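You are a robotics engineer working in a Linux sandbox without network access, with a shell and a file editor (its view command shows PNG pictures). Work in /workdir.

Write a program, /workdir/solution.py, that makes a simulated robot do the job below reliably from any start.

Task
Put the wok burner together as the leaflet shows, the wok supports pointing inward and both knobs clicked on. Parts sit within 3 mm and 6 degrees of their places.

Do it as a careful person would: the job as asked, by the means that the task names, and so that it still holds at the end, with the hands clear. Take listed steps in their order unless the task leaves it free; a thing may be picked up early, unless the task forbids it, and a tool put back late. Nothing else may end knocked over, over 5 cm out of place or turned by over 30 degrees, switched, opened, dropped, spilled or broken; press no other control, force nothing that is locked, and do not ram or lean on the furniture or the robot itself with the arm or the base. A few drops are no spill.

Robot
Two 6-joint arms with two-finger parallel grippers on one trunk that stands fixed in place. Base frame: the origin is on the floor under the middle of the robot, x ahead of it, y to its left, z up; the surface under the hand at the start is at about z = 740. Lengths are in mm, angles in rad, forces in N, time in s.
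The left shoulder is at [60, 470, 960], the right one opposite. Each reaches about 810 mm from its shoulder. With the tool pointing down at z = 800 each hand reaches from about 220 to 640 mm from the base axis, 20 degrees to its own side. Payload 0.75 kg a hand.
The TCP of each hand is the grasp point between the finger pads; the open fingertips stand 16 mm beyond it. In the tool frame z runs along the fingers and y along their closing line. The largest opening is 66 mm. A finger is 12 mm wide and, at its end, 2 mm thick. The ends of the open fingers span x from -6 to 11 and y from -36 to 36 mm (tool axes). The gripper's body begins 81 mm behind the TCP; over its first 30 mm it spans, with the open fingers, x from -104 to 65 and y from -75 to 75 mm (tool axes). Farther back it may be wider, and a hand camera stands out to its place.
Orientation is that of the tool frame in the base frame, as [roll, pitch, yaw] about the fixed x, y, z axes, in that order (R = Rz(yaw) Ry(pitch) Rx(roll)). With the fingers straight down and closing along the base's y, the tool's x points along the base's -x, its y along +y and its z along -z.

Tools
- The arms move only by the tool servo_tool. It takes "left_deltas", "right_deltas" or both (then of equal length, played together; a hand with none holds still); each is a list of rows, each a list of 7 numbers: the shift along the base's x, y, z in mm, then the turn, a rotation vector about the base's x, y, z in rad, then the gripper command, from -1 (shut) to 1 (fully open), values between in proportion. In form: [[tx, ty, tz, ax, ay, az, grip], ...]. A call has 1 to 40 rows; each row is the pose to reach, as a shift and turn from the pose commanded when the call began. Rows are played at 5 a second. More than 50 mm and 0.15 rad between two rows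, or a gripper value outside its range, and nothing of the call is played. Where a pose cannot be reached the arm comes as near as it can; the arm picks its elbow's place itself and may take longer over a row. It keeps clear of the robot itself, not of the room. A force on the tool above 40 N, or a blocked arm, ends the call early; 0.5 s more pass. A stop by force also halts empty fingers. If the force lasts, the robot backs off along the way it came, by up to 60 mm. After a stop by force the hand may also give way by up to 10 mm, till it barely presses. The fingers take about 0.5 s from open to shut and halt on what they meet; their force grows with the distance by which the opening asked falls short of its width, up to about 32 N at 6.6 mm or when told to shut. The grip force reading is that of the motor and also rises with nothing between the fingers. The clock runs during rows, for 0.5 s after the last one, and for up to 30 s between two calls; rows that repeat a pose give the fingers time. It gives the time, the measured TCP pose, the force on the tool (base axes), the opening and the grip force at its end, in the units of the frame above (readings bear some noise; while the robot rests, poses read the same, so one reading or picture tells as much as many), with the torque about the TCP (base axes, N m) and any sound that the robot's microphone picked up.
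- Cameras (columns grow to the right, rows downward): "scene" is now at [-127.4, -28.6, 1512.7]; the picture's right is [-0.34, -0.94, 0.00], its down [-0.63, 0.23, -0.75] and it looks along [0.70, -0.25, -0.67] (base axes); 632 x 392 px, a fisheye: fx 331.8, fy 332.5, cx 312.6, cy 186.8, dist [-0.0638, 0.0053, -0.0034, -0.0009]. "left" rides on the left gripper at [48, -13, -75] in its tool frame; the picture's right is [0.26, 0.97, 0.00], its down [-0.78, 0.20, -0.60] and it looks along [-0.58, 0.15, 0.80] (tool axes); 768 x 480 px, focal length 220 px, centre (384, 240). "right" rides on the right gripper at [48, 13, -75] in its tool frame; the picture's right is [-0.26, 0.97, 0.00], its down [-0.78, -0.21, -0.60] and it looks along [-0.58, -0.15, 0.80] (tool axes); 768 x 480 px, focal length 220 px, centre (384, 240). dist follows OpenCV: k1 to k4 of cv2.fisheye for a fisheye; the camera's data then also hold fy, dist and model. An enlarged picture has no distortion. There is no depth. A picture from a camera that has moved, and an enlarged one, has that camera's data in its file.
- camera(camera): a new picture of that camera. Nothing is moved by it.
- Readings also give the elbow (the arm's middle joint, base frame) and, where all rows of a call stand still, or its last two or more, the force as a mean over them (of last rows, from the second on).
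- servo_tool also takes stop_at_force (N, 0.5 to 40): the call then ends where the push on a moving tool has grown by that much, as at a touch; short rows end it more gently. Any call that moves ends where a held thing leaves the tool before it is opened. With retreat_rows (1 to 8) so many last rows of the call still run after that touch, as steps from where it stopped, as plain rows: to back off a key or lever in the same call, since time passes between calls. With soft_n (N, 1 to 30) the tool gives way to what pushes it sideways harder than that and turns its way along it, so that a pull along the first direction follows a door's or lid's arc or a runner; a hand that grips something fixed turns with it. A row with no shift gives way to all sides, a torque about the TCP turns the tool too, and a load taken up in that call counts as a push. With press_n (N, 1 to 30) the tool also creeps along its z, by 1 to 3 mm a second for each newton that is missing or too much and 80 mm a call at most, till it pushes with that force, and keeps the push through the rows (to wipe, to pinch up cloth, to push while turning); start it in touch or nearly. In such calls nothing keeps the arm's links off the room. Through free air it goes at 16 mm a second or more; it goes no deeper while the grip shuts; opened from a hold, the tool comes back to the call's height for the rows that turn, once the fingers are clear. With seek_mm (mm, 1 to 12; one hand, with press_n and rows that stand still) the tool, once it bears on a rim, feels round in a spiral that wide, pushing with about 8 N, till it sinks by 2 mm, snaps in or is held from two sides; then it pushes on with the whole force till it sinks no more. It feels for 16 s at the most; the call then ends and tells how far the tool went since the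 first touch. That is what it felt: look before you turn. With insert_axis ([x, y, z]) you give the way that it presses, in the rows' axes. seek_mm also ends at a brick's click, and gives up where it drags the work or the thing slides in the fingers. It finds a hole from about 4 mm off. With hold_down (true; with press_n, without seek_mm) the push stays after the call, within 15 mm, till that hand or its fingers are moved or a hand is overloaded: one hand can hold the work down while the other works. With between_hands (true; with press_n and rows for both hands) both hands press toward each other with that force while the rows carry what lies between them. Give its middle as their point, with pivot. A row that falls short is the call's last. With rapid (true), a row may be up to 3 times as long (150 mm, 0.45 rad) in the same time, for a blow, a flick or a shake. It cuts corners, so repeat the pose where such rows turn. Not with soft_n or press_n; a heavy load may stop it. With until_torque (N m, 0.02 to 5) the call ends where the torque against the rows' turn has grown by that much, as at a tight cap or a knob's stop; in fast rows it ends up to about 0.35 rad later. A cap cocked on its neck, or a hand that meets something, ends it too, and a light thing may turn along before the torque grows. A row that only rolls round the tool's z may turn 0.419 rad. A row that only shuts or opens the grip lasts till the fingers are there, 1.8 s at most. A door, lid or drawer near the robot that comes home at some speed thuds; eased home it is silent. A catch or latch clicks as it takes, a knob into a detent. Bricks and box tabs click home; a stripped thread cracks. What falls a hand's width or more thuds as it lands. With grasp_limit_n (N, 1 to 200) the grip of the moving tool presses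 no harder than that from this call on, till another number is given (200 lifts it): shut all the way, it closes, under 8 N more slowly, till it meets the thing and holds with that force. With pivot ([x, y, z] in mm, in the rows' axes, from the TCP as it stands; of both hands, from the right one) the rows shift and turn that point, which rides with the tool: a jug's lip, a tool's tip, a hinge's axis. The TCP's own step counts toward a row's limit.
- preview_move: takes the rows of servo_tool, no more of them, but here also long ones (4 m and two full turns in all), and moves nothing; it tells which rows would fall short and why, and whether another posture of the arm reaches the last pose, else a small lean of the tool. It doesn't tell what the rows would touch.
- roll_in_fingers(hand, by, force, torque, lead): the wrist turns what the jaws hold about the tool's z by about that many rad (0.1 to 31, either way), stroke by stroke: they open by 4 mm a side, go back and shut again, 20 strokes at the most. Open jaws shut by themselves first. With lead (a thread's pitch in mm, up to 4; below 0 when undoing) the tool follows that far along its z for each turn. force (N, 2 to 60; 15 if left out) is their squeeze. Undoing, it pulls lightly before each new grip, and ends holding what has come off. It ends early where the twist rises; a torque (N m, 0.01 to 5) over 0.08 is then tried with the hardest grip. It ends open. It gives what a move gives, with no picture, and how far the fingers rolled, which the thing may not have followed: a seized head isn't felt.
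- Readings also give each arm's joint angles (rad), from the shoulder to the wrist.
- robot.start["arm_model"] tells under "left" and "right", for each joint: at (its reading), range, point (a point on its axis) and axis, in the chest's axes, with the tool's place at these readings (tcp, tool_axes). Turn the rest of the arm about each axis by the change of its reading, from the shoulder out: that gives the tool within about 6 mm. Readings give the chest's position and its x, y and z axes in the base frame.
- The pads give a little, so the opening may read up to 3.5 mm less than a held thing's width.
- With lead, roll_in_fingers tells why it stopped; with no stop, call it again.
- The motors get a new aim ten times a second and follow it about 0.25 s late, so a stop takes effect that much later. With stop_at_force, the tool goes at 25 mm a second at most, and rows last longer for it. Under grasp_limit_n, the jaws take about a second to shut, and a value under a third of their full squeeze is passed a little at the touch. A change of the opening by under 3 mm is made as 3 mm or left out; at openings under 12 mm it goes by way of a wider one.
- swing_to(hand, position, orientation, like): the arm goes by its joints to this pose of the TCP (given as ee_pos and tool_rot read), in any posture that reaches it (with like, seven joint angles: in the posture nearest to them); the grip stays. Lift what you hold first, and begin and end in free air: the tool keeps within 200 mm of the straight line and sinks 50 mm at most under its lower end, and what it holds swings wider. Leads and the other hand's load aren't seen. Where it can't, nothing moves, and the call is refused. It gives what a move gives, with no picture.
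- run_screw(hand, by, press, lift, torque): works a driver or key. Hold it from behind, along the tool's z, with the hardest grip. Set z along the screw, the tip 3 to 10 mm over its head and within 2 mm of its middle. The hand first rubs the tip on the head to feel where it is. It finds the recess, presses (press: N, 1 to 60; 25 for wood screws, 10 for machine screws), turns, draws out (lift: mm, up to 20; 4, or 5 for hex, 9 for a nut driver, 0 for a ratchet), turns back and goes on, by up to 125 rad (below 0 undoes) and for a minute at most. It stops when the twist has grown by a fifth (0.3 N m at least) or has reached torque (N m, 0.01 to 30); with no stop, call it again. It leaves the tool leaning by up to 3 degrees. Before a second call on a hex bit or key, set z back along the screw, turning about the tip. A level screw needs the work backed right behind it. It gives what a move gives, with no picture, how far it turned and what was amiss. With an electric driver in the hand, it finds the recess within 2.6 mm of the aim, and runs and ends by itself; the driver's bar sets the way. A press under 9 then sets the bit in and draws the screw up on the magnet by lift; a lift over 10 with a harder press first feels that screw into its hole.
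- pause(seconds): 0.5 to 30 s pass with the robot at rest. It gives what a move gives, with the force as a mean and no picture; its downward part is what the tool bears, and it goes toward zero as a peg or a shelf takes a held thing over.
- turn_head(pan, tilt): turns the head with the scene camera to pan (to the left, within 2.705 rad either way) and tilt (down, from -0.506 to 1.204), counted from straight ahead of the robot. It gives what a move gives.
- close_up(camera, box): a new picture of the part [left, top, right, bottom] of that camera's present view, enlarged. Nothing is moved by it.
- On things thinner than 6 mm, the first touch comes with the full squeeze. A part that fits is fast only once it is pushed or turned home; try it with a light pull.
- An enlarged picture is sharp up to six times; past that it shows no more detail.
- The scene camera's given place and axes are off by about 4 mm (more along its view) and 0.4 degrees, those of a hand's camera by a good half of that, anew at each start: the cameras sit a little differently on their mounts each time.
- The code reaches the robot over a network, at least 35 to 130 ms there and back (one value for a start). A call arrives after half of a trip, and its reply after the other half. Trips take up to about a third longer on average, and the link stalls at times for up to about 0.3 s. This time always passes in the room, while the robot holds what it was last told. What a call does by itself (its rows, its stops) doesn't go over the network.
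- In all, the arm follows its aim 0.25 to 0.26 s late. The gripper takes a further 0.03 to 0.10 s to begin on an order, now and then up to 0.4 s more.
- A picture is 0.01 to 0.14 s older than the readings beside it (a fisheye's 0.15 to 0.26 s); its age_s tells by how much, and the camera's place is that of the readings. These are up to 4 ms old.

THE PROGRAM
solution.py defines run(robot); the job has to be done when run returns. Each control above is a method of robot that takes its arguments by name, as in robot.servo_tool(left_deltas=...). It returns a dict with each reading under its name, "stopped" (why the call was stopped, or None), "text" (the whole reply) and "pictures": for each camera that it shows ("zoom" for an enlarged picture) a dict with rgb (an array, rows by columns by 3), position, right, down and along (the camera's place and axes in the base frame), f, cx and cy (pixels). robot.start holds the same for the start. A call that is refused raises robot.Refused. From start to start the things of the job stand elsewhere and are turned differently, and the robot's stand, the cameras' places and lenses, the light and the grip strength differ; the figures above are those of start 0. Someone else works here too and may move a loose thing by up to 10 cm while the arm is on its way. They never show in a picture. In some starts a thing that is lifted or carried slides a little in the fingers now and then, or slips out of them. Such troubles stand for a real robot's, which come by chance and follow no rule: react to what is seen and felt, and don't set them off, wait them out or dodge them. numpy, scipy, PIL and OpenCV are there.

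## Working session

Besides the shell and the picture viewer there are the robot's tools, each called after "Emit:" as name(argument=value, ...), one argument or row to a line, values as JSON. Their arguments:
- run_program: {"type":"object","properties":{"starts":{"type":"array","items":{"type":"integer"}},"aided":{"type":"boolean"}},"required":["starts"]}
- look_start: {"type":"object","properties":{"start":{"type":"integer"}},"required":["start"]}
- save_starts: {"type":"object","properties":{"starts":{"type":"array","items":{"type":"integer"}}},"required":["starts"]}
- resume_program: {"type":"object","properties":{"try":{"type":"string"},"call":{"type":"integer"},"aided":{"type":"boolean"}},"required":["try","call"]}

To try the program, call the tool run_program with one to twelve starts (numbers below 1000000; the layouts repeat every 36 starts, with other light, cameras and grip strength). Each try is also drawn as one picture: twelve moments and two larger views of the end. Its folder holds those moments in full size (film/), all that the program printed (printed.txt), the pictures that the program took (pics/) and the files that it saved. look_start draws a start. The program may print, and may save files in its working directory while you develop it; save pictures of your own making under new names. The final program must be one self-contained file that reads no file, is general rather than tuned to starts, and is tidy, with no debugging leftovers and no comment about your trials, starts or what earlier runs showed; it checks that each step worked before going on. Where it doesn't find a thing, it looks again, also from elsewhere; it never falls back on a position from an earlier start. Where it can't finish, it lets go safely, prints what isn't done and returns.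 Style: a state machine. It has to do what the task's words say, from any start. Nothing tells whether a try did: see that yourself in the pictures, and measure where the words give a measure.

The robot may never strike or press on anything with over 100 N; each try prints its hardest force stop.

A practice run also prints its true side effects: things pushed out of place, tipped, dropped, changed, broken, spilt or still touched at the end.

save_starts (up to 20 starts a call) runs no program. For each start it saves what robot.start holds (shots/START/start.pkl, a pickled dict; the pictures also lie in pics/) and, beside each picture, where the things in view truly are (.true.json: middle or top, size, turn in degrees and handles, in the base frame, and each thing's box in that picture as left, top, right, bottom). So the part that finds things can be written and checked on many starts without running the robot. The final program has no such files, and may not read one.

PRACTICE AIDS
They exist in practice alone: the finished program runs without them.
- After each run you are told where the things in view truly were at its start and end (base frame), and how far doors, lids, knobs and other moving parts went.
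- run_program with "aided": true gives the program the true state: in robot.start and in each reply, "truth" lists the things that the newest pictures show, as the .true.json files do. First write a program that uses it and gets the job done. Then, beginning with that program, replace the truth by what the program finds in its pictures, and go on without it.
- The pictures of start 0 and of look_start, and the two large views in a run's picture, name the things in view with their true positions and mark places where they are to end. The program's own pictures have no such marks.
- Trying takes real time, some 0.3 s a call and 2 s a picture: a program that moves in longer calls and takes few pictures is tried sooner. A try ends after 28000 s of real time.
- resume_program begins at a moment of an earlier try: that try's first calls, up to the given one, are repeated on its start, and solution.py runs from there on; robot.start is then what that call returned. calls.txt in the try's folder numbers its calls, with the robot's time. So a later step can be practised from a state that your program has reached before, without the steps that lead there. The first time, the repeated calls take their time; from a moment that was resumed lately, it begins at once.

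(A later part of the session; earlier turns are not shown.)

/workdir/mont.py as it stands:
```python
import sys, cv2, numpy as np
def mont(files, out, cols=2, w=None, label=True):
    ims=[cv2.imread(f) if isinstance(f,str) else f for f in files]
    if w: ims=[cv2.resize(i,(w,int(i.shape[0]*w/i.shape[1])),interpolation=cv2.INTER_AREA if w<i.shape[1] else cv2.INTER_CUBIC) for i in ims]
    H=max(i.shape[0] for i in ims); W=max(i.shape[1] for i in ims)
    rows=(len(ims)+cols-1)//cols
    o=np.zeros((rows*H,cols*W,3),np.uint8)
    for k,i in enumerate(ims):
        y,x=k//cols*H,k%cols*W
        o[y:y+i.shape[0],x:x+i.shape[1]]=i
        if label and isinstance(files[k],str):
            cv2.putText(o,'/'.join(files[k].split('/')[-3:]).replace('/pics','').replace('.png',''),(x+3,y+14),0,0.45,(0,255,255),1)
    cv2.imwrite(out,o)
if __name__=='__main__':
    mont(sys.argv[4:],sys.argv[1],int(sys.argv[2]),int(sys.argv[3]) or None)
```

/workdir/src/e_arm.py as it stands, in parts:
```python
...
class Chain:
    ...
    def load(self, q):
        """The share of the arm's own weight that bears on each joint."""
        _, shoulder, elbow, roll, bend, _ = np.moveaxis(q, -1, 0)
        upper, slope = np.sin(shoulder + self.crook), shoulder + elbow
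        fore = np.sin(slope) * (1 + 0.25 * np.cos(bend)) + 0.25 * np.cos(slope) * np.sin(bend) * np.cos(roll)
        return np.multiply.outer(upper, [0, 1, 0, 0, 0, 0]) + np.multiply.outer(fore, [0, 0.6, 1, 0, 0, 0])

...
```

Emit:
run_program(
  starts=[20,21,22,23,24,25,26,27,28,29,30,31],
)

```text
start 20: the program ran to its end; ended at 872 s after 606 calls; force stops 0; side effects: none; picture: runs/036_start20/film.png
truly, at the start (base frame, mm): enamel drip pan middle [591.0, -384.0, 749.0], turned 1.0 degrees; burner head middle [405.0, 61.0, 767.0], turned -89.0 degrees; small flame cap middle [336.0, -438.0, 752.0], turned -15.0 degrees; small flame cap middle [398.0, -448.0, 752.0], turned -96.0 degrees; small flame cap middle [501.0, -571.0, 752.0], turned 59.0 degrees; small flame cap middle [329.0, -83.0, 752.0], turned -41.0 degrees; small flame cap middle [346.0, -600.0, 752.0], turned -78.0 degrees; small flame cap middle [586.0, -519.0, 752.0], turned -153.0 degrees; large flame cap middle [461.0, -425.0, 752.0], turned 2.0 degrees; wind ring middle [566.0, 95.0, 770.0], turned -93.0 degrees; wok support middle [412.0, -336.0, 757.0], turned 135.0 degrees; wok support middle [668.0, -528.0, 757.0], turned -148.0 degrees; wok support middle [523.0, 325.0, 757.0], turned -80.0 degrees; wok support middle [483.0, 242.0, 757.0], turned -17.0 degrees; red valve knob middle [391.0, 160.0, 751.0], turned -38.0 degrees; black valve knob middle [374.0, 291.0, 751.0], turned 169.0 degrees
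truly, at the end (base frame, mm): enamel drip pan middle [507.0, -145.0, 773.0], turned 37.0 degrees; burner head middle [505.0, -145.0, 794.0], turned -150.0 degrees; small flame cap middle [465.0, -168.0, 818.0], turned 120.0 degrees; small flame cap middle [465.0, -123.0, 818.0], turned -97.0 degrees; small flame cap middle [505.0, -99.0, 818.0], turned 156.0 degrees; small flame cap middle [545.0, -168.0, 818.0], turned -65.0 degrees; small flame cap middle [506.0, -191.0, 818.0], turned 7.0 degrees; small flame cap middle [545.0, -122.0, 818.0], turned -133.0 degrees; large flame cap middle [506.0, -145.0, 818.0], turned 57.0 degrees; wind ring middle [506.0, -144.0, 794.0], turned -141.0 degrees; wok support middle [578.0, -72.0, 827.0], turned 45.0 degrees; wok support middle [433.0, -72.0, 827.0], turned 135.0 degrees; wok support middle [579.0, -217.0, 827.0], turned -45.0 degrees; wok support middle [433.0, -218.0, 827.0], turned -135.0 degrees; red valve knob middle [382.0, -111.0, 782.0], turned 33.0 degrees; black valve knob middle [382.0, -179.0, 782.0], turned 112.0 degrees

start 21: the program ran to its end; ended at 763 s after 542 calls; force stops 0; side effects: none; picture: runs/036_start21/film.png
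truly, at the start (base frame, mm): enamel drip pan middle [477.0, -393.0, 749.0], turned -114.0 degrees; burner head middle [360.0, 41.0, 767.0], turned 88.0 degrees; small flame cap middle [324.0, -293.0, 752.0], turned 20.0 degrees; small flame cap middle [336.0, -470.0, 752.0], turned -53.0 degrees; small flame cap middle [602.0, -563.0, 752.0], turned 17.0 degrees; small flame cap middle [482.0, -563.0, 752.0], turned -43.0 degrees; small flame cap middle [434.0, -565.0, 752.0], turned -94.0 degrees; small flame cap middle [269.0, -213.0, 752.0], turned -33.0 degrees; large flame cap middle [314.0, -535.0, 752.0], turned -113.0 degrees; wind ring middle [522.0, 99.0, 770.0], turned -92.0 degrees; wok support middle [327.0, -394.0, 757.0], turned 74.0 degrees; wok support middle [564.0, -624.0, 757.0], turned -172.0 degrees; wok support middle [477.0, 293.0, 757.0], turned -154.0 degrees; wok support middle [421.0, 224.0, 757.0], turned -8.0 degrees; red valve knob middle [331.0, 182.0, 751.0], turned -61.0 degrees; black valve knob middle [381.0, 347.0, 751.0], turned -70.0 degrees
truly, at the end (base frame, mm): enamel drip pan middle [456.0, -144.0, 773.0], turned -88.0 degrees; burner head middle [456.0, -146.0, 794.0], turned 90.0 degrees; small flame cap middle [456.0, -100.0, 818.0], turned 75.0 degrees; small flame cap middle [416.0, -169.0, 818.0], turned -8.0 degrees; small flame cap middle [416.0, -123.0, 818.0], turned 151.0 degrees; small flame cap middle [495.0, -169.0, 819.0], turned -64.0 degrees; small flame cap middle [495.0, -123.0, 819.0], turned -29.0 degrees; small flame cap middle [455.0, -191.0, 818.0], turned 22.0 degrees; large flame cap middle [456.0, -146.0, 818.0], turned -58.0 degrees; wind ring middle [456.0, -146.0, 794.0], turned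 -136.0 degrees; wok support middle [383.0, -218.0, 827.0], turned -135.0 degrees; wok support middle [529.0, -72.0, 827.0], turned 45.0 degrees; wok support middle [384.0, -72.0, 827.0], turned 135.0 degrees; wok support middle [529.0, -218.0, 827.0], turned -45.0 degrees; red valve knob middle [332.0, -111.0, 782.0], turned -126.0 degrees; black valve knob middle [332.0, -179.0, 782.0], turned 5.0 degrees

start 22: the program ran to its end; ended at 846 s after 584 calls; force stops 0; side effects: none; picture: runs/036_start22/film.png
truly, at the start (base frame, mm): enamel drip pan middle [569.0, -303.0, 749.0], turned -91.0 degrees; burner head middle [397.0, 99.0, 767.0], turned 39.0 degrees; small flame cap middle [312.0, -198.0, 752.0], turned 18.0 degrees; small flame cap middle [444.0, -477.0, 752.0], turned 157.0 degrees; small flame cap middle [510.0, -444.0, 752.0], turned -95.0 degrees; small flame cap middle [427.0, -249.0, 752.0], turned -15.0 degrees; small flame cap middle [320.0, -415.0, 752.0], turned -95.0 degrees; small flame cap middle [389.0, -518.0, 752.0], turned -15.0 degrees; large flame cap middle [344.0, -341.0, 752.0], turned -127.0 degrees; wind ring middle [592.0, 182.0, 770.0], turned -91.0 degrees; wok support middle [393.0, -422.0, 757.0], turned -171.0 degrees; wok support middle [606.0, -509.0, 757.0], turned -74.0 degrees; wok support middle [734.0, 333.0, 757.0], turned -41.0 degrees; wok support middle [573.0, 341.0, 757.0], turned -5.0 degrees; red valve knob middle [444.0, 286.0, 751.0], turned -178.0 degrees; black valve knob middle [346.0, 210.0, 751.0], turned 100.0 degrees
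truly, at the end (base frame, mm): enamel drip pan middle [507.0, -94.0, 773.0], turned -60.0 degrees; burner head middle [506.0, -95.0, 794.0], turned 30.0 degrees; small flame cap middle [467.0, -73.0, 818.0], turned 51.0 degrees; small flame cap middle [546.0, -118.0, 818.0], turned -116.0 degrees; small flame cap middle [546.0, -72.0, 818.0], turned 1.0 degrees; small flame cap middle [506.0, -49.0, 818.0], turned -50.0 degrees; small flame cap middle [466.0, -118.0, 818.0], turned -30.0 degrees; small flame cap middle [506.0, -141.0, 818.0], turned 57.0 degrees; large flame cap middle [506.0, -95.0, 818.0], turned -12.0 degrees; wind ring middle [505.0, -95.0, 794.0], turned 155.0 degrees; wok support middle [579.0, -167.0, 827.0], turned -45.0 degrees; wok support middle [579.0, -22.0, 827.0], turned 45.0 degrees; wok support middle [434.0, -168.0, 827.0], turned -135.0 degrees; wok support middle [433.0, -22.0, 827.0], turned 135.0 degrees; red valve knob middle [382.0, -61.0, 782.0], turned -133.0 degrees; black valve knob middle [382.0, -129.0, 782.0], turned 176.0 degrees

start 23: the program ran to its end; ended at 807 s after 554 calls; force stops 0; side effects: none; picture: runs/036_start23/film.png
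truly, at the start (base frame, mm): enamel drip pan middle [581.0, -356.0, 749.0], turned 173.0 degrees; burner head middle [500.0, 68.0, 767.0], turned -179.0 degrees; small flame cap middle [452.0, -360.0, 752.0], turned -104.0 degrees; small flame cap middle [419.0, -440.0, 752.0], turned 90.0 degrees; small flame cap middle [303.0, -456.0, 752.0], turned 121.0 degrees; small flame cap middle [546.0, -620.0, 752.0], turned 113.0 degrees; small flame cap middle [283.0, -183.0, 752.0], turned 96.0 degrees; small flame cap middle [475.0, -552.0, 752.0], turned -176.0 degrees; large flame cap middle [366.0, -444.0, 752.0], turned -149.0 degrees; wind ring middle [673.0, 200.0, 770.0], turned 82.0 degrees; wok support middle [343.0, -601.0, 757.0], turned 27.0 degrees; wok support middle [645.0, -516.0, 757.0], turned 67.0 degrees; wok support middle [349.0, 242.0, 757.0], turned -67.0 degrees; wok support middle [488.0, 223.0, 757.0], turned 25.0 degrees; red valve knob middle [614.0, -11.0, 751.0], turned 45.0 degrees; black valve knob middle [363.0, 63.0, 751.0], turned 69.0 degrees
truly, at the end (base frame, mm): enamel drip pan middle [456.0, -144.0, 773.0], turned -158.0 degrees; burner head middle [456.0, -145.0, 794.0], turned 89.0 degrees; small flame cap middle [496.0, -169.0, 818.0], turned -120.0 degrees; small flame cap middle [497.0, -122.0, 818.0], turned 55.0 degrees; small flame cap middle [416.0, -168.0, 819.0], turned -14.0 degrees; small flame cap middle [457.0, -99.0, 818.0], turned -152.0 degrees; small flame cap middle [456.0, -191.0, 818.0], turned 126.0 degrees; small flame cap middle [417.0, -122.0, 819.0], turned 168.0 degrees; large flame cap middle [457.0, -145.0, 818.0], turned -114.0 degrees; wind ring middle [457.0, -145.0, 794.0], turned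 34.0 degrees; wok support middle [383.0, -217.0, 827.0], turned -135.0 degrees; wok support middle [528.0, -72.0, 827.0], turned 45.0 degrees; wok support middle [529.0, -217.0, 827.0], turned -45.0 degrees; wok support middle [383.0, -73.0, 827.0], turned 135.0 degrees; red valve knob middle [614.0, -11.0, 751.0], turned 45.0 degrees; black valve knob middle [363.0, 63.0, 751.0], turned 69.0 degrees
not done: 1 x red knob
not done: 1 x black knob

start 24: the program ran to its end; ended at 773 s after 537 calls; force stops 0; side effects: none; picture: runs/036_start24/film.png
truly, at the start (base frame, mm): enamel drip pan middle [506.0, -317.0, 749.0], turned -89.0 degrees; burner head middle [307.0, 106.0, 767.0], turned -96.0 degrees; small flame cap middle [271.0, -253.0, 752.0], turned -47.0 degrees; small flame cap middle [411.0, -563.0, 752.0], turned 62.0 degrees; small flame cap middle [494.0, -509.0, 752.0], turned -86.0 degrees; small flame cap middle [219.0, -75.0, 752.0], turned 9.0 degrees; small flame cap middle [349.0, -599.0, 752.0], turned 134.0 degrees; small flame cap middle [360.0, -281.0, 752.0], turned 31.0 degrees; large flame cap middle [369.0, -494.0, 752.0], turned 29.0 degrees; wind ring middle [486.0, 141.0, 770.0], turned -100.0 degrees; wok support middle [284.0, -496.0, 757.0], turned -48.0 degrees; wok support middle [258.0, -407.0, 757.0], turned -9.0 degrees; wok support middle [334.0, 383.0, 757.0], turned -101.0 degrees; wok support middle [624.0, 284.0, 757.0], turned 172.0 degrees; red valve knob middle [263.0, 291.0, 751.0], turned -121.0 degrees; black valve knob middle [307.0, 206.0, 751.0], turned -143.0 degrees
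truly, at the end (base frame, mm): enamel drip pan middle [405.0, -95.0, 773.0], turned -72.0 degrees; burner head middle [407.0, -95.0, 794.0], turned 150.0 degrees; small flame cap middle [407.0, -141.0, 818.0], turned -33.0 degrees; small flame cap middle [407.0, -49.0, 818.0], turned 72.0 degrees; small flame cap middle [367.0, -72.0, 818.0], turned 41.0 degrees; small flame cap middle [367.0, -118.0, 818.0], turned -90.0 degrees; small flame cap middle [447.0, -72.0, 818.0], turned -74.0 degrees; small flame cap middle [447.0, -119.0, 818.0], turned 109.0 degrees; large flame cap middle [407.0, -96.0, 818.0], turned 80.0 degrees; wind ring middle [407.0, -96.0, 794.0], turned 177.0 degrees; wok support middle [333.0, -167.0, 827.0], turned -135.0 degrees; wok support middle [479.0, -168.0, 827.0], turned -45.0 degrees; wok support middle [333.0, -22.0, 827.0], turned 135.0 degrees; wok support middle [479.0, -22.0, 827.0], turned 46.0 degrees; red valve knob middle [282.0, -61.0, 782.0], turned 52.0 degrees; black valve knob middle [282.0, -129.0, 782.0], turned -92.0 degrees

start 25: the program ran to its end; ended at 876 s after 606 calls; force stops 0; side effects: none; picture: runs/036_start25/film.png
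truly, at the start (base frame, mm): enamel drip pan middle [455.0, -310.0, 749.0], turned -88.0 degrees; burner head middle [291.0, 143.0, 767.0], turned -180.0 degrees; small flame cap middle [280.0, -239.0, 752.0], turned 75.0 degrees; small flame cap middle [582.0, -292.0, 752.0], turned 83.0 degrees; small flame cap middle [461.0, -431.0, 752.0], turned -156.0 degrees; small flame cap middle [226.0, -172.0, 752.0], turned 51.0 degrees; small flame cap middle [510.0, -575.0, 752.0], turned -101.0 degrees; small flame cap middle [267.0, -380.0, 752.0], turned -62.0 degrees; large flame cap middle [269.0, -529.0, 752.0], turned -168.0 degrees; wind ring middle [499.0, 140.0, 770.0], turned -93.0 degrees; wok support middle [655.0, -452.0, 757.0], turned -5.0 degrees; wok support middle [388.0, -442.0, 757.0], turned -3.0 degrees; wok support middle [575.0, 290.0, 757.0], turned -45.0 degrees; wok support middle [255.0, 371.0, 757.0], turned -58.0 degrees; red valve knob middle [528.0, 383.0, 751.0], turned -149.0 degrees; black valve knob middle [394.0, 326.0, 751.0], turned 54.0 degrees
truly, at the end (base frame, mm): enamel drip pan middle [407.0, -96.0, 773.0], turned -44.0 degrees; burner head middle [406.0, -95.0, 794.0], turned 151.0 degrees; small flame cap middle [446.0, -118.0, 818.0], turned 147.0 degrees; small flame cap middle [446.0, -72.0, 818.0], turned 142.0 degrees; small flame cap middle [366.0, -73.0, 819.0], turned -19.0 degrees; small flame cap middle [367.0, -119.0, 819.0], turned -62.0 degrees; small flame cap middle [406.0, -50.0, 818.0], turned 24.0 degrees; small flame cap middle [407.0, -141.0, 818.0], turned -34.0 degrees; large flame cap middle [406.0, -96.0, 818.0], turned -108.0 degrees; wind ring middle [407.0, -96.0, 794.0], turned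 -158.0 degrees; wok support middle [333.0, -22.0, 827.0], turned 135.0 degrees; wok support middle [333.0, -168.0, 827.0], turned -135.0 degrees; wok support middle [478.0, -168.0, 827.0], turned -45.0 degrees; wok support middle [479.0, -22.0, 827.0], turned 45.0 degrees; red valve knob middle [282.0, -61.0, 782.0], turned -168.0 degrees; black valve knob middle [282.0, -129.0, 782.0], turned 73.0 degrees

start 26: the program ran to its end; ended at 692 s after 529 calls; force stops 0; side effects: none; picture: runs/036_start26/film.png
truly, at the start (base frame, mm): enamel drip pan middle [540.0, -287.0, 749.0], turned -89.0 degrees; burner head middle [346.0, 156.0, 767.0], turned -38.0 degrees; small flame cap middle [298.0, -330.0, 752.0], turned -71.0 degrees; small flame cap middle [398.0, -358.0, 752.0], turned -142.0 degrees; small flame cap middle [356.0, -461.0, 752.0], turned 95.0 degrees; small flame cap middle [363.0, -204.0, 752.0], turned -51.0 degrees; small flame cap middle [271.0, -96.0, 752.0], turned 173.0 degrees; small flame cap middle [312.0, -186.0, 752.0], turned 9.0 degrees; large flame cap middle [572.0, -456.0, 752.0], turned -32.0 degrees; wind ring middle [537.0, 181.0, 770.0], turned -88.0 degrees; wok support middle [389.0, -285.0, 757.0], turned -145.0 degrees; wok support middle [724.0, -367.0, 757.0], turned -174.0 degrees; wok support middle [672.0, 320.0, 757.0], turned -110.0 degrees; wok support middle [437.0, 387.0, 757.0], turned 57.0 degrees; red valve knob middle [279.0, 1.0, 751.0], turned -61.0 degrees; black valve knob middle [317.0, 345.0, 751.0], turned 141.0 degrees
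truly, at the end (base frame, mm): enamel drip pan middle [456.0, -44.0, 773.0], turned -86.0 degrees; burner head middle [456.0, -46.0, 794.0], turned 29.0 degrees; small flame cap middle [415.0, -68.0, 818.0], turned -152.0 degrees; small flame cap middle [416.0, -22.0, 818.0], turned 117.0 degrees; small flame cap middle [455.0, -92.0, 818.0], turned 140.0 degrees; small flame cap middle [495.0, -23.0, 818.0], turned -111.0 degrees; small flame cap middle [495.0, -69.0, 818.0], turned 61.0 degrees; small flame cap middle [456.0, 0.0, 818.0], turned -57.0 degrees; large flame cap middle [456.0, -46.0, 818.0], turned 12.0 degrees; wind ring middle [456.0, -45.0, 794.0], turned -143.0 degrees; wok support middle [383.0, -118.0, 827.0], turned -135.0 degrees; wok support middle [529.0, -117.0, 827.0], turned -45.0 degrees; wok support middle [384.0, 28.0, 827.0], turned 135.0 degrees; wok support middle [528.0, 27.0, 827.0], turned 45.0 degrees; red valve knob middle [332.0, -11.0, 782.0], turned -71.0 degrees; black valve knob middle [332.0, -79.0, 782.0], turned -134.0 degrees

start 27: the program ran to its end; ended at 707 s after 502 calls; force stops 0; side effects: none; picture: runs/036_start27/film.png
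truly, at the start (base frame, mm): enamel drip pan middle [598.0, -363.0, 749.0], turned -87.0 degrees; burner head middle [423.0, 54.0, 767.0], turned -107.0 degrees; small flame cap middle [439.0, -362.0, 752.0], turned -161.0 degrees; small flame cap middle [400.0, -427.0, 752.0], turned -110.0 degrees; small flame cap middle [383.0, -530.0, 752.0], turned -134.0 degrees; small flame cap middle [668.0, -534.0, 752.0], turned -94.0 degrees; small flame cap middle [597.0, -484.0, 752.0], turned 133.0 degrees; small flame cap middle [446.0, -519.0, 752.0], turned 161.0 degrees; large flame cap middle [484.0, -582.0, 752.0], turned 46.0 degrees; wind ring middle [646.0, 139.0, 770.0], turned 0.0 degrees; wok support middle [596.0, -591.0, 757.0], turned -154.0 degrees; wok support middle [398.0, -614.0, 757.0], turned 89.0 degrees; wok support middle [712.0, 291.0, 757.0], turned 65.0 degrees; wok support middle [614.0, 299.0, 757.0], turned 44.0 degrees; red valve knob middle [457.0, 155.0, 751.0], turned 92.0 degrees; black valve knob middle [440.0, 227.0, 751.0], turned 110.0 degrees
truly, at the end (base frame, mm): enamel drip pan middle [557.0, -145.0, 773.0], turned -47.0 degrees; burner head middle [556.0, -146.0, 794.0], turned -150.0 degrees; small flame cap middle [555.0, -100.0, 818.0], turned -48.0 degrees; small flame cap middle [556.0, -192.0, 818.0], turned 35.0 degrees; small flame cap middle [516.0, -169.0, 819.0], turned -69.0 degrees; small flame cap middle [596.0, -168.0, 818.0], turned -79.0 degrees; small flame cap middle [595.0, -122.0, 818.0], turned -132.0 degrees; small flame cap middle [516.0, -122.0, 819.0], turned 121.0 degrees; large flame cap middle [556.0, -146.0, 818.0], turned 136.0 degrees; wind ring middle [556.0, -145.0, 794.0],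 turned -114.0 degrees; wok support middle [629.0, -218.0, 827.0], turned -45.0 degrees; wok support middle [483.0, -73.0, 827.0], turned 135.0 degrees; wok support middle [712.0, 291.0, 757.0], turned 65.0 degrees; wok support middle [629.0, -72.0, 827.0], turned 45.0 degrees; red valve knob middle [457.0, 155.0, 751.0], turned 92.0 degrees; black valve knob middle [440.0, 227.0, 751.0], turned 110.0 degrees
not done: 1 x wok support
not done: 1 x red knob
not done: 1 x black knob

start 28: the program ran to its end; ended at 415 s after 278 calls; force stops 0; side effects: none; picture: runs/036_start28/film.png
truly, at the start (base frame, mm): enamel drip pan middle [555.0, -203.0, 749.0], turned -88.0 degrees; burner head middle [347.0, 246.0, 767.0], turned 124.0 degrees; small flame cap middle [353.0, -290.0, 752.0], turned 79.0 degrees; small flame cap middle [286.0, 10.0, 752.0], turned -22.0 degrees; small flame cap middle [287.0, 59.0, 752.0], turned 167.0 degrees; small flame cap middle [603.0, -59.0, 752.0], turned 58.0 degrees; small flame cap middle [521.0, -494.0, 752.0], turned 12.0 degrees; small flame cap middle [335.0, -189.0, 752.0], turned -105.0 degrees; large flame cap middle [370.0, -406.0, 752.0], turned -113.0 degrees; wind ring middle [541.0, 235.0, 770.0], turned -87.0 degrees; wok support middle [390.0, -209.0, 757.0], turned -76.0 degrees; wok support middle [549.0, -374.0, 757.0], turned -72.0 degrees; wok support middle [703.0, 328.0, 757.0], turned -164.0 degrees; wok support middle [562.0, 487.0, 757.0], turned -139.0 degrees; red valve knob middle [549.0, 409.0, 751.0], turned 178.0 degrees; black valve knob middle [405.0, 400.0, 751.0], turned -113.0 degrees
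truly, at the end (base frame, mm): enamel drip pan middle [455.0, 5.0, 773.0], turned -69.0 degrees; burner head middle [456.0, 4.0, 794.0], turned 30.0 degrees; small flame cap middle [457.0, -42.0, 818.0], turned 20.0 degrees; small flame cap middle [456.0, 50.0, 818.0], turned -57.0 degrees; small flame cap middle [417.0, -19.0, 818.0], turned 89.0 degrees; small flame cap middle [603.0, -59.0, 752.0], turned 58.0 degrees; small flame cap middle [496.0, 27.0, 818.0], turned 117.0 degrees; small flame cap middle [496.0, -19.0, 818.0], turned -90.0 degrees; large flame cap middle [456.0, 4.0, 818.0], turned -163.0 degrees; wind ring middle [541.0, 235.0, 770.0], turned -87.0 degrees; wok support middle [390.0, -209.0, 757.0], turned -76.0 degrees; wok support middle [549.0, -374.0, 757.0], turned -72.0 degrees; wok support middle [703.0, 328.0, 757.0], turned -164.0 degrees; wok support middle [562.0, 487.0, 757.0], turned -139.0 degrees; red valve knob middle [549.0, 409.0, 751.0], turned 178.0 degrees; black valve knob middle [405.0, 400.0, 751.0], turned -113.0 degrees
not done: 1 x small cap
not done: 1 x wind ring
not done: 4 x wok support
not done: 1 x red knob
not done: 1 x black knob

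start 29: the program ran to its end; ended at 719 s after 511 calls; force stops 0; side effects: none; picture: runs/036_start29/film.png
truly, at the start (base frame, mm): enamel drip pan middle [652.0, -342.0, 749.0], turned -178.0 degrees; burner head middle [384.0, 260.0, 767.0], turned -87.0 degrees; small flame cap middle [327.0, 47.0, 752.0], turned 111.0 degrees; small flame cap middle [310.0, 149.0, 752.0], turned -167.0 degrees; small flame cap middle [534.0, -152.0, 752.0], turned -42.0 degrees; small flame cap middle [387.0, -141.0, 752.0], turned 45.0 degrees; small flame cap middle [352.0, -212.0, 752.0], turned -40.0 degrees; small flame cap middle [459.0, -324.0, 752.0], turned -171.0 degrees; large flame cap middle [379.0, -296.0, 752.0], turned 32.0 degrees; wind ring middle [591.0, 360.0, 770.0], turned 102.0 degrees; wok support middle [445.0, -122.0, 757.0], turned 93.0 degrees; wok support middle [471.0, -392.0, 757.0], turned 35.0 degrees; wok support middle [524.0, 520.0, 757.0], turned -82.0 degrees; wok support middle [447.0, 496.0, 757.0], turned -75.0 degrees; red valve knob middle [580.0, 217.0, 751.0], turned -161.0 degrees; black valve knob middle [421.0, 370.0, 751.0], turned 16.0 degrees
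truly, at the end (base frame, mm): enamel drip pan middle [507.0, 55.0, 773.0], turned -108.0 degrees; burner head middle [506.0, 55.0, 794.0], turned -150.0 degrees; small flame cap middle [545.0, 77.0, 818.0], turned 61.0 degrees; small flame cap middle [545.0, 32.0, 818.0], turned 89.0 degrees; small flame cap middle [466.0, 78.0, 818.0], turned -67.0 degrees; small flame cap middle [505.0, 101.0, 818.0], turned 40.0 degrees; small flame cap middle [466.0, 31.0, 818.0], turned -106.0 degrees; small flame cap middle [505.0, 8.0, 818.0], turned 145.0 degrees; large flame cap middle [505.0, 54.0, 818.0], turned -38.0 degrees; wind ring middle [505.0, 55.0, 794.0], turned 79.0 degrees; wok support middle [579.0, -19.0, 827.0], turned -45.0 degrees; wok support middle [433.0, -17.0, 827.0], turned -135.0 degrees; wok support middle [579.0, 127.0, 827.0], turned 44.0 degrees; wok support middle [433.0, 127.0, 827.0], turned 135.0 degrees; red valve knob middle [382.0, 89.0, 782.0], turned -166.0 degrees; black valve knob middle [382.0, 21.0, 782.0], turned -14.0 degrees

start 30: the program ran to its end; ended at 415 s after 279 calls; force stops 0; side effects: none; picture: runs/036_start30/film.png
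truly, at the start (base frame, mm): enamel drip pan middle [571.0, -345.0, 749.0], turned -7.0 degrees; burner head middle [357.0, 141.0, 767.0], turned -68.0 degrees; small flame cap middle [447.0, -460.0, 752.0], turned 74.0 degrees; small flame cap middle [394.0, -529.0, 752.0], turned 30.0 degrees; small flame cap middle [316.0, -87.0, 752.0], turned -26.0 degrees; small flame cap middle [656.0, -137.0, 752.0], turned -74.0 degrees; small flame cap middle [322.0, -183.0, 752.0], turned -138.0 degrees; small flame cap middle [370.0, -373.0, 752.0], turned -89.0 degrees; large flame cap middle [381.0, -442.0, 752.0], turned -44.0 degrees; wind ring middle [532.0, 158.0, 770.0], turned -93.0 degrees; wok support middle [430.0, -272.0, 757.0], turned -134.0 degrees; wok support middle [712.0, -372.0, 757.0], turned 122.0 degrees; wok support middle [361.0, 257.0, 757.0], turned 17.0 degrees; wok support middle [361.0, 379.0, 757.0], turned -41.0 degrees; red valve knob middle [559.0, 332.0, 751.0], turned 2.0 degrees; black valve knob middle [651.0, 353.0, 751.0], turned -127.0 degrees
truly, at the end (base frame, mm): enamel drip pan middle [506.0, -94.0, 773.0], turned 33.0 degrees; burner head middle [506.0, -96.0, 794.0], turned -92.0 degrees; small flame cap middle [507.0, -50.0, 818.0], turned 53.0 degrees; small flame cap middle [467.0, -71.0, 819.0], turned -56.0 degrees; small flame cap middle [546.0, -74.0, 818.0], turned 23.0 degrees; small flame cap middle [656.0, -137.0, 752.0], turned -74.0 degrees; small flame cap middle [545.0, -120.0, 818.0], turned 101.0 degrees; small flame cap middle [505.0, -142.0, 818.0], turned -54.0 degrees; large flame cap middle [506.0, -96.0, 818.0], turned -110.0 degrees; wind ring middle [532.0, 158.0, 770.0], turned -93.0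 degrees; wok support middle [430.0, -272.0, 757.0], turned -134.0 degrees; wok support middle [712.0, -372.0, 757.0], turned 122.0 degrees; wok support middle [361.0, 257.0, 757.0], turned 17.0 degrees; wok support middle [361.0, 379.0, 757.0], turned -41.0 degrees; red valve knob middle [559.0, 332.0, 751.0], turned 2.0 degrees; black valve knob middle [651.0, 353.0, 751.0], turned -127.0 degrees
not done: 1 x small cap
not done: 1 x wind ring
not done: 4 x wok support
not done: 1 x red knob
not done: 1 x black knob

start 31: the program ran to its end; ended at 709 s after 528 calls; force stops 0; side effects: none; picture: runs/036_start31/film.png
truly, at the start (base frame, mm): enamel drip pan middle [533.0, -217.0, 749.0], turned -94.0 degrees; burner head middle [360.0, 243.0, 767.0], turned -173.0 degrees; small flame cap middle [356.0, -482.0, 752.0], turned -124.0 degrees; small flame cap middle [449.0, -477.0, 752.0], turned -12.0 degrees; small flame cap middle [281.0, -66.0, 752.0], turned -53.0 degrees; small flame cap middle [401.0, -382.0, 752.0], turned 174.0 degrees; small flame cap middle [281.0, 37.0, 752.0], turned 16.0 degrees; small flame cap middle [299.0, -249.0, 752.0], turned -99.0 degrees; large flame cap middle [288.0, -414.0, 752.0], turned -90.0 degrees; wind ring middle [556.0, 238.0, 770.0], turned -88.0 degrees; wok support middle [332.0, -185.0, 757.0], turned -28.0 degrees; wok support middle [561.0, -387.0, 757.0], turned 7.0 degrees; wok support middle [351.0, 361.0, 757.0], turned 135.0 degrees; wok support middle [376.0, 440.0, 757.0], turned 1.0 degrees; red valve knob middle [404.0, 146.0, 751.0], turned 27.0 degrees; black valve knob middle [504.0, 417.0, 751.0], turned 169.0 degrees
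truly, at the end (base frame, mm): enamel drip pan middle [456.0, 6.0, 773.0], turned -89.0 degrees; burner head middle [456.0, 6.0, 794.0], turned 92.0 degrees; small flame cap middle [415.0, 27.0, 819.0], turned 22.0 degrees; small flame cap middle [497.0, -16.0, 818.0], turned 124.0 degrees; small flame cap middle [495.0, 30.0, 818.0], turned -4.0 degrees; small flame cap middle [458.0, -40.0, 818.0], turned -56.0 degrees; small flame cap middle [454.0, 52.0, 818.0], turned -8.0 degrees; small flame cap middle [417.0, -19.0, 819.0], turned -28.0 degrees; large flame cap middle [456.0, 6.0, 818.0], turned 57.0 degrees; wind ring middle [458.0, 4.0, 794.0], turned -106.0 degrees; wok support middle [383.0, -68.0, 827.0], turned -135.0 degrees; wok support middle [529.0, -68.0, 827.0], turned -45.0 degrees; wok support middle [529.0, 77.0, 827.0], turned 46.0 degrees; wok support middle [384.0, 77.0, 827.0], turned 135.0 degrees; red valve knob middle [332.0, 39.0, 782.0], turned 76.0 degrees; black valve knob middle [332.0, -29.0, 782.0], turned 129.0 degrees
```

View /workdir/runs/036_start28/film.png

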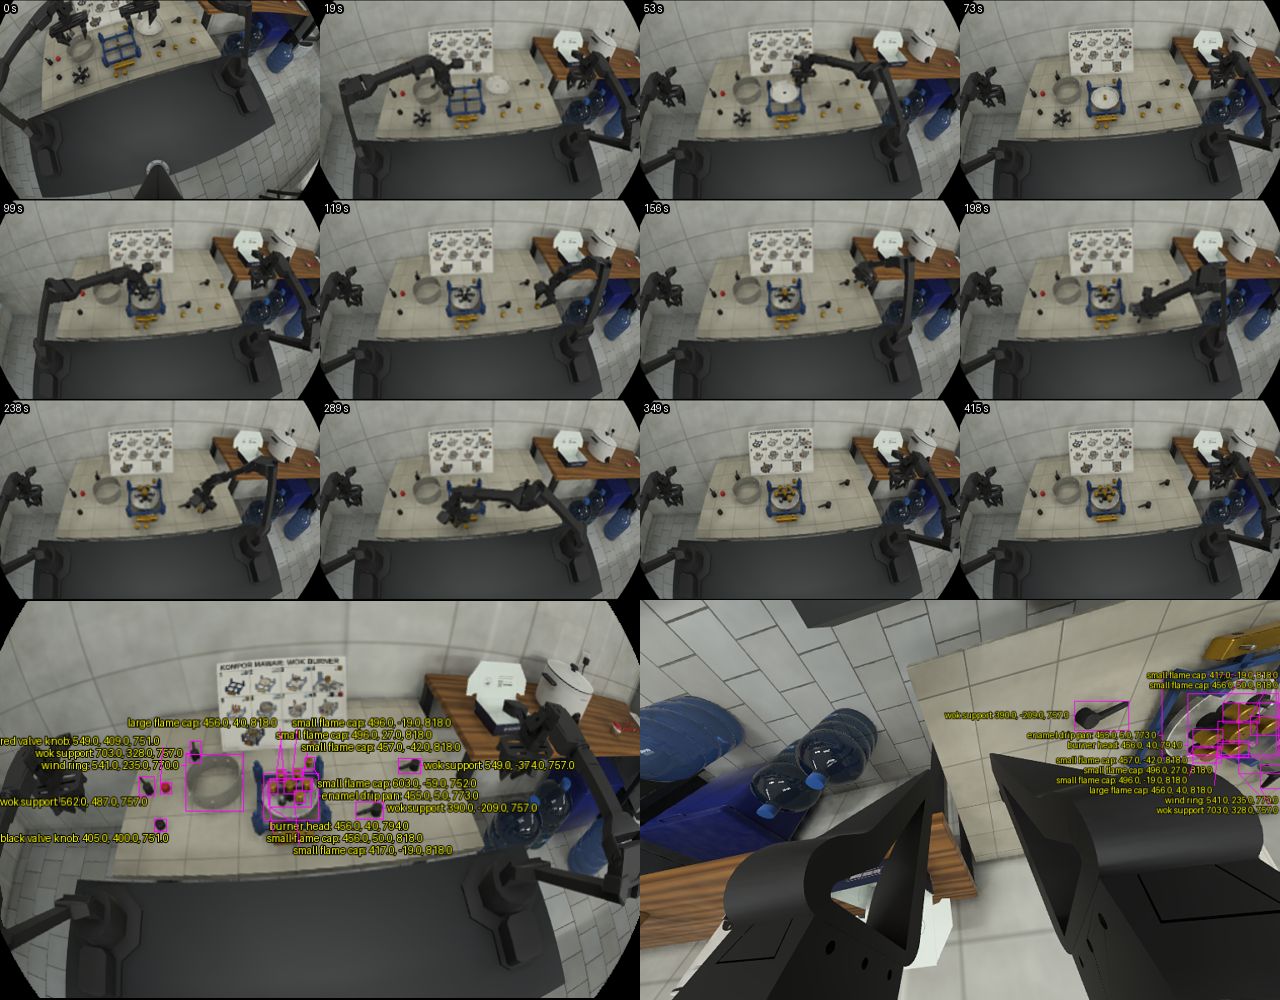

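Emit:
save_starts(
  starts=[20,21,22,23,24,25,26,27,28,29,30,31],
)

```text
shots/20: start.pkl, pics/000_scene.true.json, pics/000_right.true.json, pics/000_left.true.json
shots/21: start.pkl, pics/000_scene.true.json, pics/000_right.true.json, pics/000_left.true.json
shots/22: start.pkl, pics/000_scene.true.json, pics/000_right.true.json, pics/000_left.true.json
shots/23: start.pkl, pics/000_scene.true.json, pics/000_right.true.json, pics/000_left.true.json
shots/24: start.pkl, pics/000_scene.true.json, pics/000_right.true.json, pics/000_left.true.json
shots/25: start.pkl, pics/000_scene.true.json, pics/000_right.true.json, pics/000_left.true.json
shots/26: start.pkl, pics/000_scene.true.json, pics/000_right.true.json, pics/000_left.true.json
shots/27: start.pkl, pics/000_scene.true.json, pics/000_right.true.json, pics/000_left.true.json
shots/28: start.pkl, pics/000_scene.true.json, pics/000_right.true.json, pics/000_left.true.json
shots/29: start.pkl, pics/000_scene.true.json, pics/000_right.true.json, pics/000_left.true.json
shots/30: start.pkl, pics/000_scene.true.json, pics/000_right.true.json, pics/000_left.true.json
shots/31: start.pkl, pics/000_scene.true.json, pics/000_right.true.json, pics/000_left.true.json
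```

```bash
cd /workdir; cat t13.py; cat dev.py | head -60; cat devhooks.py; for s in 23 27 28 30; do echo == $s; tail -32 runs/036_start$s/calls.txt | cut -c1-70 | paste - - - - | cut -c1-250; done
```

```text
# offline planner: whole sequence with relays; t13.py START[:dx,dy] ...
from dev import *
FR={0:(456,-95),1:(406,-145),2:(406,-145),3:(506,-45),4:(406,-45),5:(406,-95),6:(456,-95),7:(456,-95),8:(456,5),9:(506,5),10:(456,-95),11:(506,-45),12:(456,5),13:(556,-95),14:(406,-45),15:(456,-145),16:(506,-95),17:(406,-145),18:(406,-145),19:(406,-45)}
class R: pass
def metric(a,T,kind): return a.chain.load(a.chain.inverse(T)[0])[1]+kind.weight*norm(T[:2,3]-a.chain.shoulder[:2])/3000
for a in sys.argv[1:]:
    st=int(a.split(':')[0]); to=np.array(eval(a.split(':')[1]) if ':' in a else FR[st],float); d=np.r_[to-FR[st],0]
    r=R(); r.start=pickle.load(open(f'shots/{st}/start.pkl','rb')); b=Builder(r); t0=time.time(); S=b.scene
    S.parts=[truething(t) for t in truths(st) if t['name'] in NAMES]; F=upright(*to,740)
    for p in S.parts: p.pose=shifted(p.pose,d)
    S.frame,S.leaflet,S.room=Thing(FRAME,F),Thing(LEAFLET,F@upright(260,0,0)),Thing(SURROUNDINGS,F)
    line=[]
    for kind in STEPS:
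        n=0
        while S.loose(kind) and n<3:
            t1=time.time(); pl=min(b.seating_plans(kind,S.loose(kind)),key=lambda p:p.cost); p=pl.part
            if pl.cost>4.5 or pl.seat is None: line.append('%s/%s%.0f:%.1f@%.0f,%.0f'%(kind.name.split()[-1][:4],pl.arm.side[0],angle_between(-pl.grasp[:3,2],UP)/DEG,pl.cost,*p.pose[:2,3])+'m%.2f'%metric(pl.arm,p.pose@pl.grasp,kind)+('' if pl.spot is None else '>%.0f,%.0f(%.0fs)'%(*pl.spot[:2,3],time.time()-t1)))
            if not np.isfinite(pl.cost): S.parts.remove(p)
            elif pl.seat is None: p.pose=pl.spot; n+=1; b.setbacks+=.5
            else: p.pose,p.seat=b.seats(kind)[pl.seat],pl.seat; n=0; b.setbacks=0
    print(a,F[:2,3].round(),len(S.parts),' '.join(line),flush=True)
import glob, pickle, json, time, sys
for f in sorted(glob.glob('/workdir/src/[a-y]_*.py')): exec(compile(open(f).read(),f,'exec'))
from mont import mont
np.set_printoptions(precision=2,suppress=True,linewidth=200)
def loadpic(f):
    d=json.load(open(f.replace('.png','.json'))); d['rgb']=cv2.imread(f)[:,:,::-1].copy(); return d
def guess_white(rgb):
    a=rgb[::4,::4].reshape(-1,3).astype(float)+1
    m=(a[:,2]/a[:,0]>0.6)&(a[:,2]/a[:,0]<1.15)&(a.sum(1)>180)
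    return np.median(a[m],0)
def mkview(p): 
    v=View(p,guess_white(p['rgb'][:p['rgb'].shape[0]//2])); v.rgb=p['rgb']; return v
def draw(view,bodies,screens=(),k=1,creases=True,crop=None,reach=None):
    im=np.clip(view.image*170,0,255).astype(np.uint8)[:,:,::-1].copy()
    o=np.zeros(2)
    if crop is not None: im=im[crop[1]:crop[3],crop[0]:crop[2]]; o=np.array(crop[:2])
    im=cv2.resize(im,None,fx=k,fy=k,interpolation=cv2.INTER_CUBIC)
    c=Contour(view,bodies,screens,creases)
    ok=np.ones(len(c.points))
    if reach: c.search(reach); ok=agreement(c.offsets,c.merits,np.zeros(len(ok)),1.5)[1]
    for p,r,w in zip(c.pixels,c.rims,ok):
        q=((p-o+0.5)*k-0.5)*16
        cv2.circle(im,(int(q[0]),int(q[1])),12,((0,255,0) if r else (255,255,0)) if w>0.3 else (255,0,255),-1,cv2.LINE_AA,4)
    return im
def loadlog(run):
    L=pickle.load(open(f'/workdir/runs/{run}/log.pkl','rb'))
    for l in L:
        if 'pic' in l: l['pic']['rgb']=cv2.imdecode(l['pic']['rgb'],1)
    return L
NAMES={'enamel drip pan':PAN,'burner head':HEAD,'small flame cap':SMALL_CAP,'large flame cap':LARGE_CAP,'wind ring':RING,'wok support':SUPPORT,'red valve knob':RED_KNOB,'black valve knob':BLACK_KNOB}
def truething(t):
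    T=upright(t['centre'][0],t['centre'][1],740,math.radians(t['yaw'])); k=NAMES[t['name']]
    return Thing(k,T@pose((24.5,0,0)) if k is SUPPORT else T)
def truths(st):
    out={}
    for c in ('scene','left','right'):
        d=json.load(open(f'/workdir/shots/{st}/pics/000_{c}.true.json'))
        for t in (d if isinstance(d,list) else d['things']): out[t['name'],tuple(t['centre'])]=t
    return list(out.values())
KINDS={k.name:k for k in (FRAME,LEAFLET,*STEPS)}
def shp(n): return KINDS[n].shape if isinstance(n,str) else finger_shape(n,1.0)
def loadfits(run):
    L=pickle.load(open(f'/workdir/runs/{run}/log.pkl','rb')); idx={}
    for f in glob.glob(f'/workdir/runs/{run}/pics/*.json'):
        d=json.load(open(f)); idx[tuple(d['position']),d['f'],d['cx'],d['cy']]=f[:-4]+'png'
    for l in L['fits']:
        m=l['meta'][0]; l['file']=idx.get((tuple(m['position']),m['f'],m['cx'],m['cy'])); l['run']=run
    return L
def fitview(l):
    v=View(loadpic(l['file']),l['meta'][1]); v.image/=np.clip(np.percentile(v.image[::6,::6].mean(2),85),0.45,1.1); v.pose=l['pose']
    return v,[(shp(n),T) for n,T in l['bodies']],[(shp(n),T) for n,T in l['screens']]


# ---- dev hooks
import os, time, pickle
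np.set_printoptions(precision=1, suppress=True, linewidth=200)
_T0 = time.time(); _N = [0, 1]
def trace(*a):
    with open('trace.txt', 'a') as f:
        print(*[('%.2f' % x if isinstance(x, float) else x) for x in a], file=f)
def show(tag, view, bodies, screens=()):
    im = np.clip(view.image * 170, 0, 255).astype(np.uint8)[:, :, ::-1].copy()
    c = Contour(view, bodies, screens, True).search(4)
    if len(c.points):
        ok = agreement(c.offsets, c.merits, np.zeros(len(c.points)), 1.5)[1]
        for p, r, w in zip(c.pixels, c.rims, ok):
            cv2.circle(im, (int(p[0] * 16), int(p[1] * 16)), 12, ((0, 255, 0) if r else (255, 255, 0)) if w > 0.3 else (255, 0, 255), -1, cv2.LINE_AA, 4)
    os.makedirs('v', exist_ok=True); _N[0] += 1
    cv2.imwrite('v/%03d_%s.jpg' % (_N[0], tag), im, [cv2.IMWRITE_JPEG_QUALITY, 88])
    with open('trace.txt', 'r+') as f:
        s = f.read(); f.seek(len(s) - 1); f.write(' #%d\n' % _N[0])

_LOG = {'moves': [], 'fits': []}
def trace_reply(arm, reply):
    arm.last = reply
    extra = [l for l in reply["text"].splitlines() if not l.startswith(("left_", "right_", "chest", "head", "t:", "left joints allow", "right joints allow"))]
    if extra: trace("!!", *extra)
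def log_move(arm, start, aim, rows):
    import sys
    _LOG['moves'].append(dict(side=arm.side, start=start, aim=aim, end=arm.joints, cmd=arm.command, way=arm.way, burden=arm.burden, trim=arm.trim, rows=rows, by=[sys._getframe(k).f_code.co_name for k in (2, 3, 4)]))
def _name(shape):
    return next((k.name for k in (FRAME, LEAFLET, *STEPS) if k.shape is shape), None) or float(np.abs(shape.edges[:, 1]).min() * 2)
def log_fit(tag, view, bodies, screens, **more):
    _LOG['fits'].append(dict(tag=tag, n=_N[0] + 1, meta=view.meta, pose=view.pose, bodies=[(_name(s), T) for s, T in bodies], screens=[(_name(s), T) for s, T in screens], **more))
    if tag == 'placed': flush_logs()
def flush_logs():
    pickle.dump(_LOG, open('log.pkl', 'wb'))
== 23
523 742.7 s close_up	524 744.4 s servo_tool	525 744.4 s close_up	526 745.8 s servo_tool
527 747.0 s servo_tool	528 748.1 s servo_tool	529 749.5 s servo_tool	530 750.8 s servo_tool
531 750.9 s close_up	532 751.8 s servo_tool	533 753.1 s servo_tool	534 755.1 s servo_tool
535 755.2 s camera	536 755.4 s close_up	537 759.1 s servo_tool	538 759.9 s swing_to
539 760.0 s camera	540 765.5 s close_up	541 768.2 s close_up	542 769.2 s close_up
543 775.1 s close_up	544 777.8 s close_up	545 778.8 s close_up	546 785.2 s close_up
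547 788.5 s close_up	548 789.4 s close_up	549 794.9 s close_up	550 797.5 s close_up
551 798.8 s close_up	552 803.2 s close_up	553 806.0 s close_up	554 806.9 s close_up
== 27
471 655.3 s servo_tool	472 655.4 s close_up	473 657.1 s servo_tool	474 657.2 s close_up
475 658.8 s servo_tool	476 660.0 s servo_tool	477 661.4 s servo_tool	478 662.8 s servo_tool
479 662.9 s close_up	480 663.8 s servo_tool	481 665.1 s servo_tool	482 667.1 s servo_tool
483 667.2 s camera	484 667.4 s close_up	485 672.3 s servo_tool	486 673.1 s swing_to
487 673.2 s camera	488 676.2 s close_up	489 676.5 s close_up	490 678.3 s close_up
491 684.0 s close_up	492 684.3 s close_up	493 686.1 s close_up	494 692.2 s close_up
495 692.6 s close_up	496 693.8 s close_up	497 699.0 s close_up	498 699.5 s close_up
499 701.0 s close_up	500 705.1 s close_up	501 705.6 s close_up	502 706.9 s close_up
== 28
247 331.2 s servo_tool	248 331.2 s camera	249 331.9 s close_up	250 334.0 s servo_tool
251 334.1 s close_up	252 336.3 s servo_tool	253 337.7 s servo_tool	254 338.9 s servo_tool
255 338.9 s close_up	256 340.2 s servo_tool	257 341.5 s servo_tool	258 343.6 s servo_tool
259 343.7 s camera	260 344.0 s close_up	261 348.4 s servo_tool	262 349.2 s swing_to
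263 349.3 s camera	264 354.3 s close_up	265 359.5 s close_up	266 362.3 s close_up
267 368.3 s close_up	268 373.2 s close_up	269 376.2 s close_up	270 381.1 s close_up
271 386.0 s close_up	272 388.8 s close_up	273 394.5 s close_up	274 398.6 s close_up
275 401.6 s close_up	276 407.4 s close_up	277 412.4 s close_up	278 414.7 s close_up
== 30
248 347.5 s camera	249 348.3 s close_up	250 350.5 s servo_tool	251 350.6 s close_up
252 351.9 s servo_tool	253 352.0 s close_up	254 354.1 s servo_tool	255 355.5 s servo_tool
256 355.6 s close_up	257 356.6 s servo_tool	258 358.0 s servo_tool	259 360.0 s servo_tool
260 360.1 s camera	261 360.5 s close_up	262 364.6 s servo_tool	263 365.5 s swing_to
264 365.6 s camera	265 370.7 s close_up	266 372.6 s close_up	267 375.6 s close_up
268 381.0 s close_up	269 383.3 s close_up	270 385.5 s close_up	271 390.4 s close_up
272 392.4 s close_up	273 395.4 s close_up	274 401.0 s close_up	275 402.8 s close_up
276 405.4 s close_up	277 410.8 s close_up	278 412.6 s close_up	279 415.3 s close_up
```

```bash
cd /workdir && sed -i 's/19:(406,-45)}/19:(406,-45),20:(506,-145),21:(456,-145),22:(506,-95),23:(456,-145),24:(406,-95),25:(406,-95),26:(456,-45),27:(556,-145),28:(456,5),29:(506,55),30:(506,-95),31:(456,5)}/' t13.py && (timeout 550 python3 t13.py 23 27 > /tmp/a.txt & timeout 550 python3 t13.py 28 30 > /tmp/b.txt; wait; cat /tmp/a.txt /tmp/b.txt); python3 - <<'E'
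import json
for s in (23,27,28,30):
    d=json.load(open(f'/workdir/shots/{s}/pics/000_scene.true.json'))
    d=d if isinstance(d,list) else d['things']
    print(s,set(t['name'] for t in d))
E
ls runs/036_start28/pics | head -20
```

```text
23 [ 456. -145.] 15 head/l25:4.4@500,68m1.76>276,-45(5s) ring/l25:6.3@673,200m1.79>488,55(4s) supp/l5:4.1@359,219m1.10>296,-45(6s) knob/r20:inf@614,-11m1.57
27 [ 556. -145.] 15 head/l10:4.0@423,54m1.71>376,15(4s) ring/l25:15.0@646,139m1.80>528,55(3s) ring/r45:11.5@528,55m1.86>628,-465(3s) supp/l10:4.2@632,316m1.65>376,-5(9s) supp/r20:inf@722,313m1.79 knob/l5:2.0@440,227m1.18>376,-5(4s)
28 [456.   5.] 15 cap/r20:inf@603,-59m1.61
30 [506. -95.] 15 head/l10:3.9@357,141m1.35>326,25(4s) cap/r20:inf@656,-137m1.67 ring/l10:2.3@532,158m1.68>358,105(3s) supp/l0:6.9@379,363m0.97>366,85(5s)
23 {'large flame cap', 'wok support', 'enamel drip pan', 'red valve knob', 'burner head', 'wind ring', 'small flame cap', 'black valve knob'}
27 {'large flame cap', 'wok support', 'enamel drip pan', 'red valve knob', 'burner head', 'wind ring', 'small flame cap', 'black valve knob'}
28 {'large flame cap', 'wok support', 'enamel drip pan', 'red valve knob', 'burner head', 'wind ring', 'small flame cap', 'black valve knob'}
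30 {'large flame cap', 'wok support', 'enamel drip pan', 'red valve knob', 'burner head', 'wind ring', 'small flame cap', 'black valve knob'}
000_left.json
000_left.png
000_right.json
000_right.png
000_scene.json
000_scene.png
005_scene.json
005_scene.png
006_zoom.json
006_zoom.png
007_zoom.json
007_zoom.png
008_zoom.json
008_zoom.png
009_zoom.json
009_zoom.png
011_zoom.json
011_zoom.png
014_left.json
014_left.png
```

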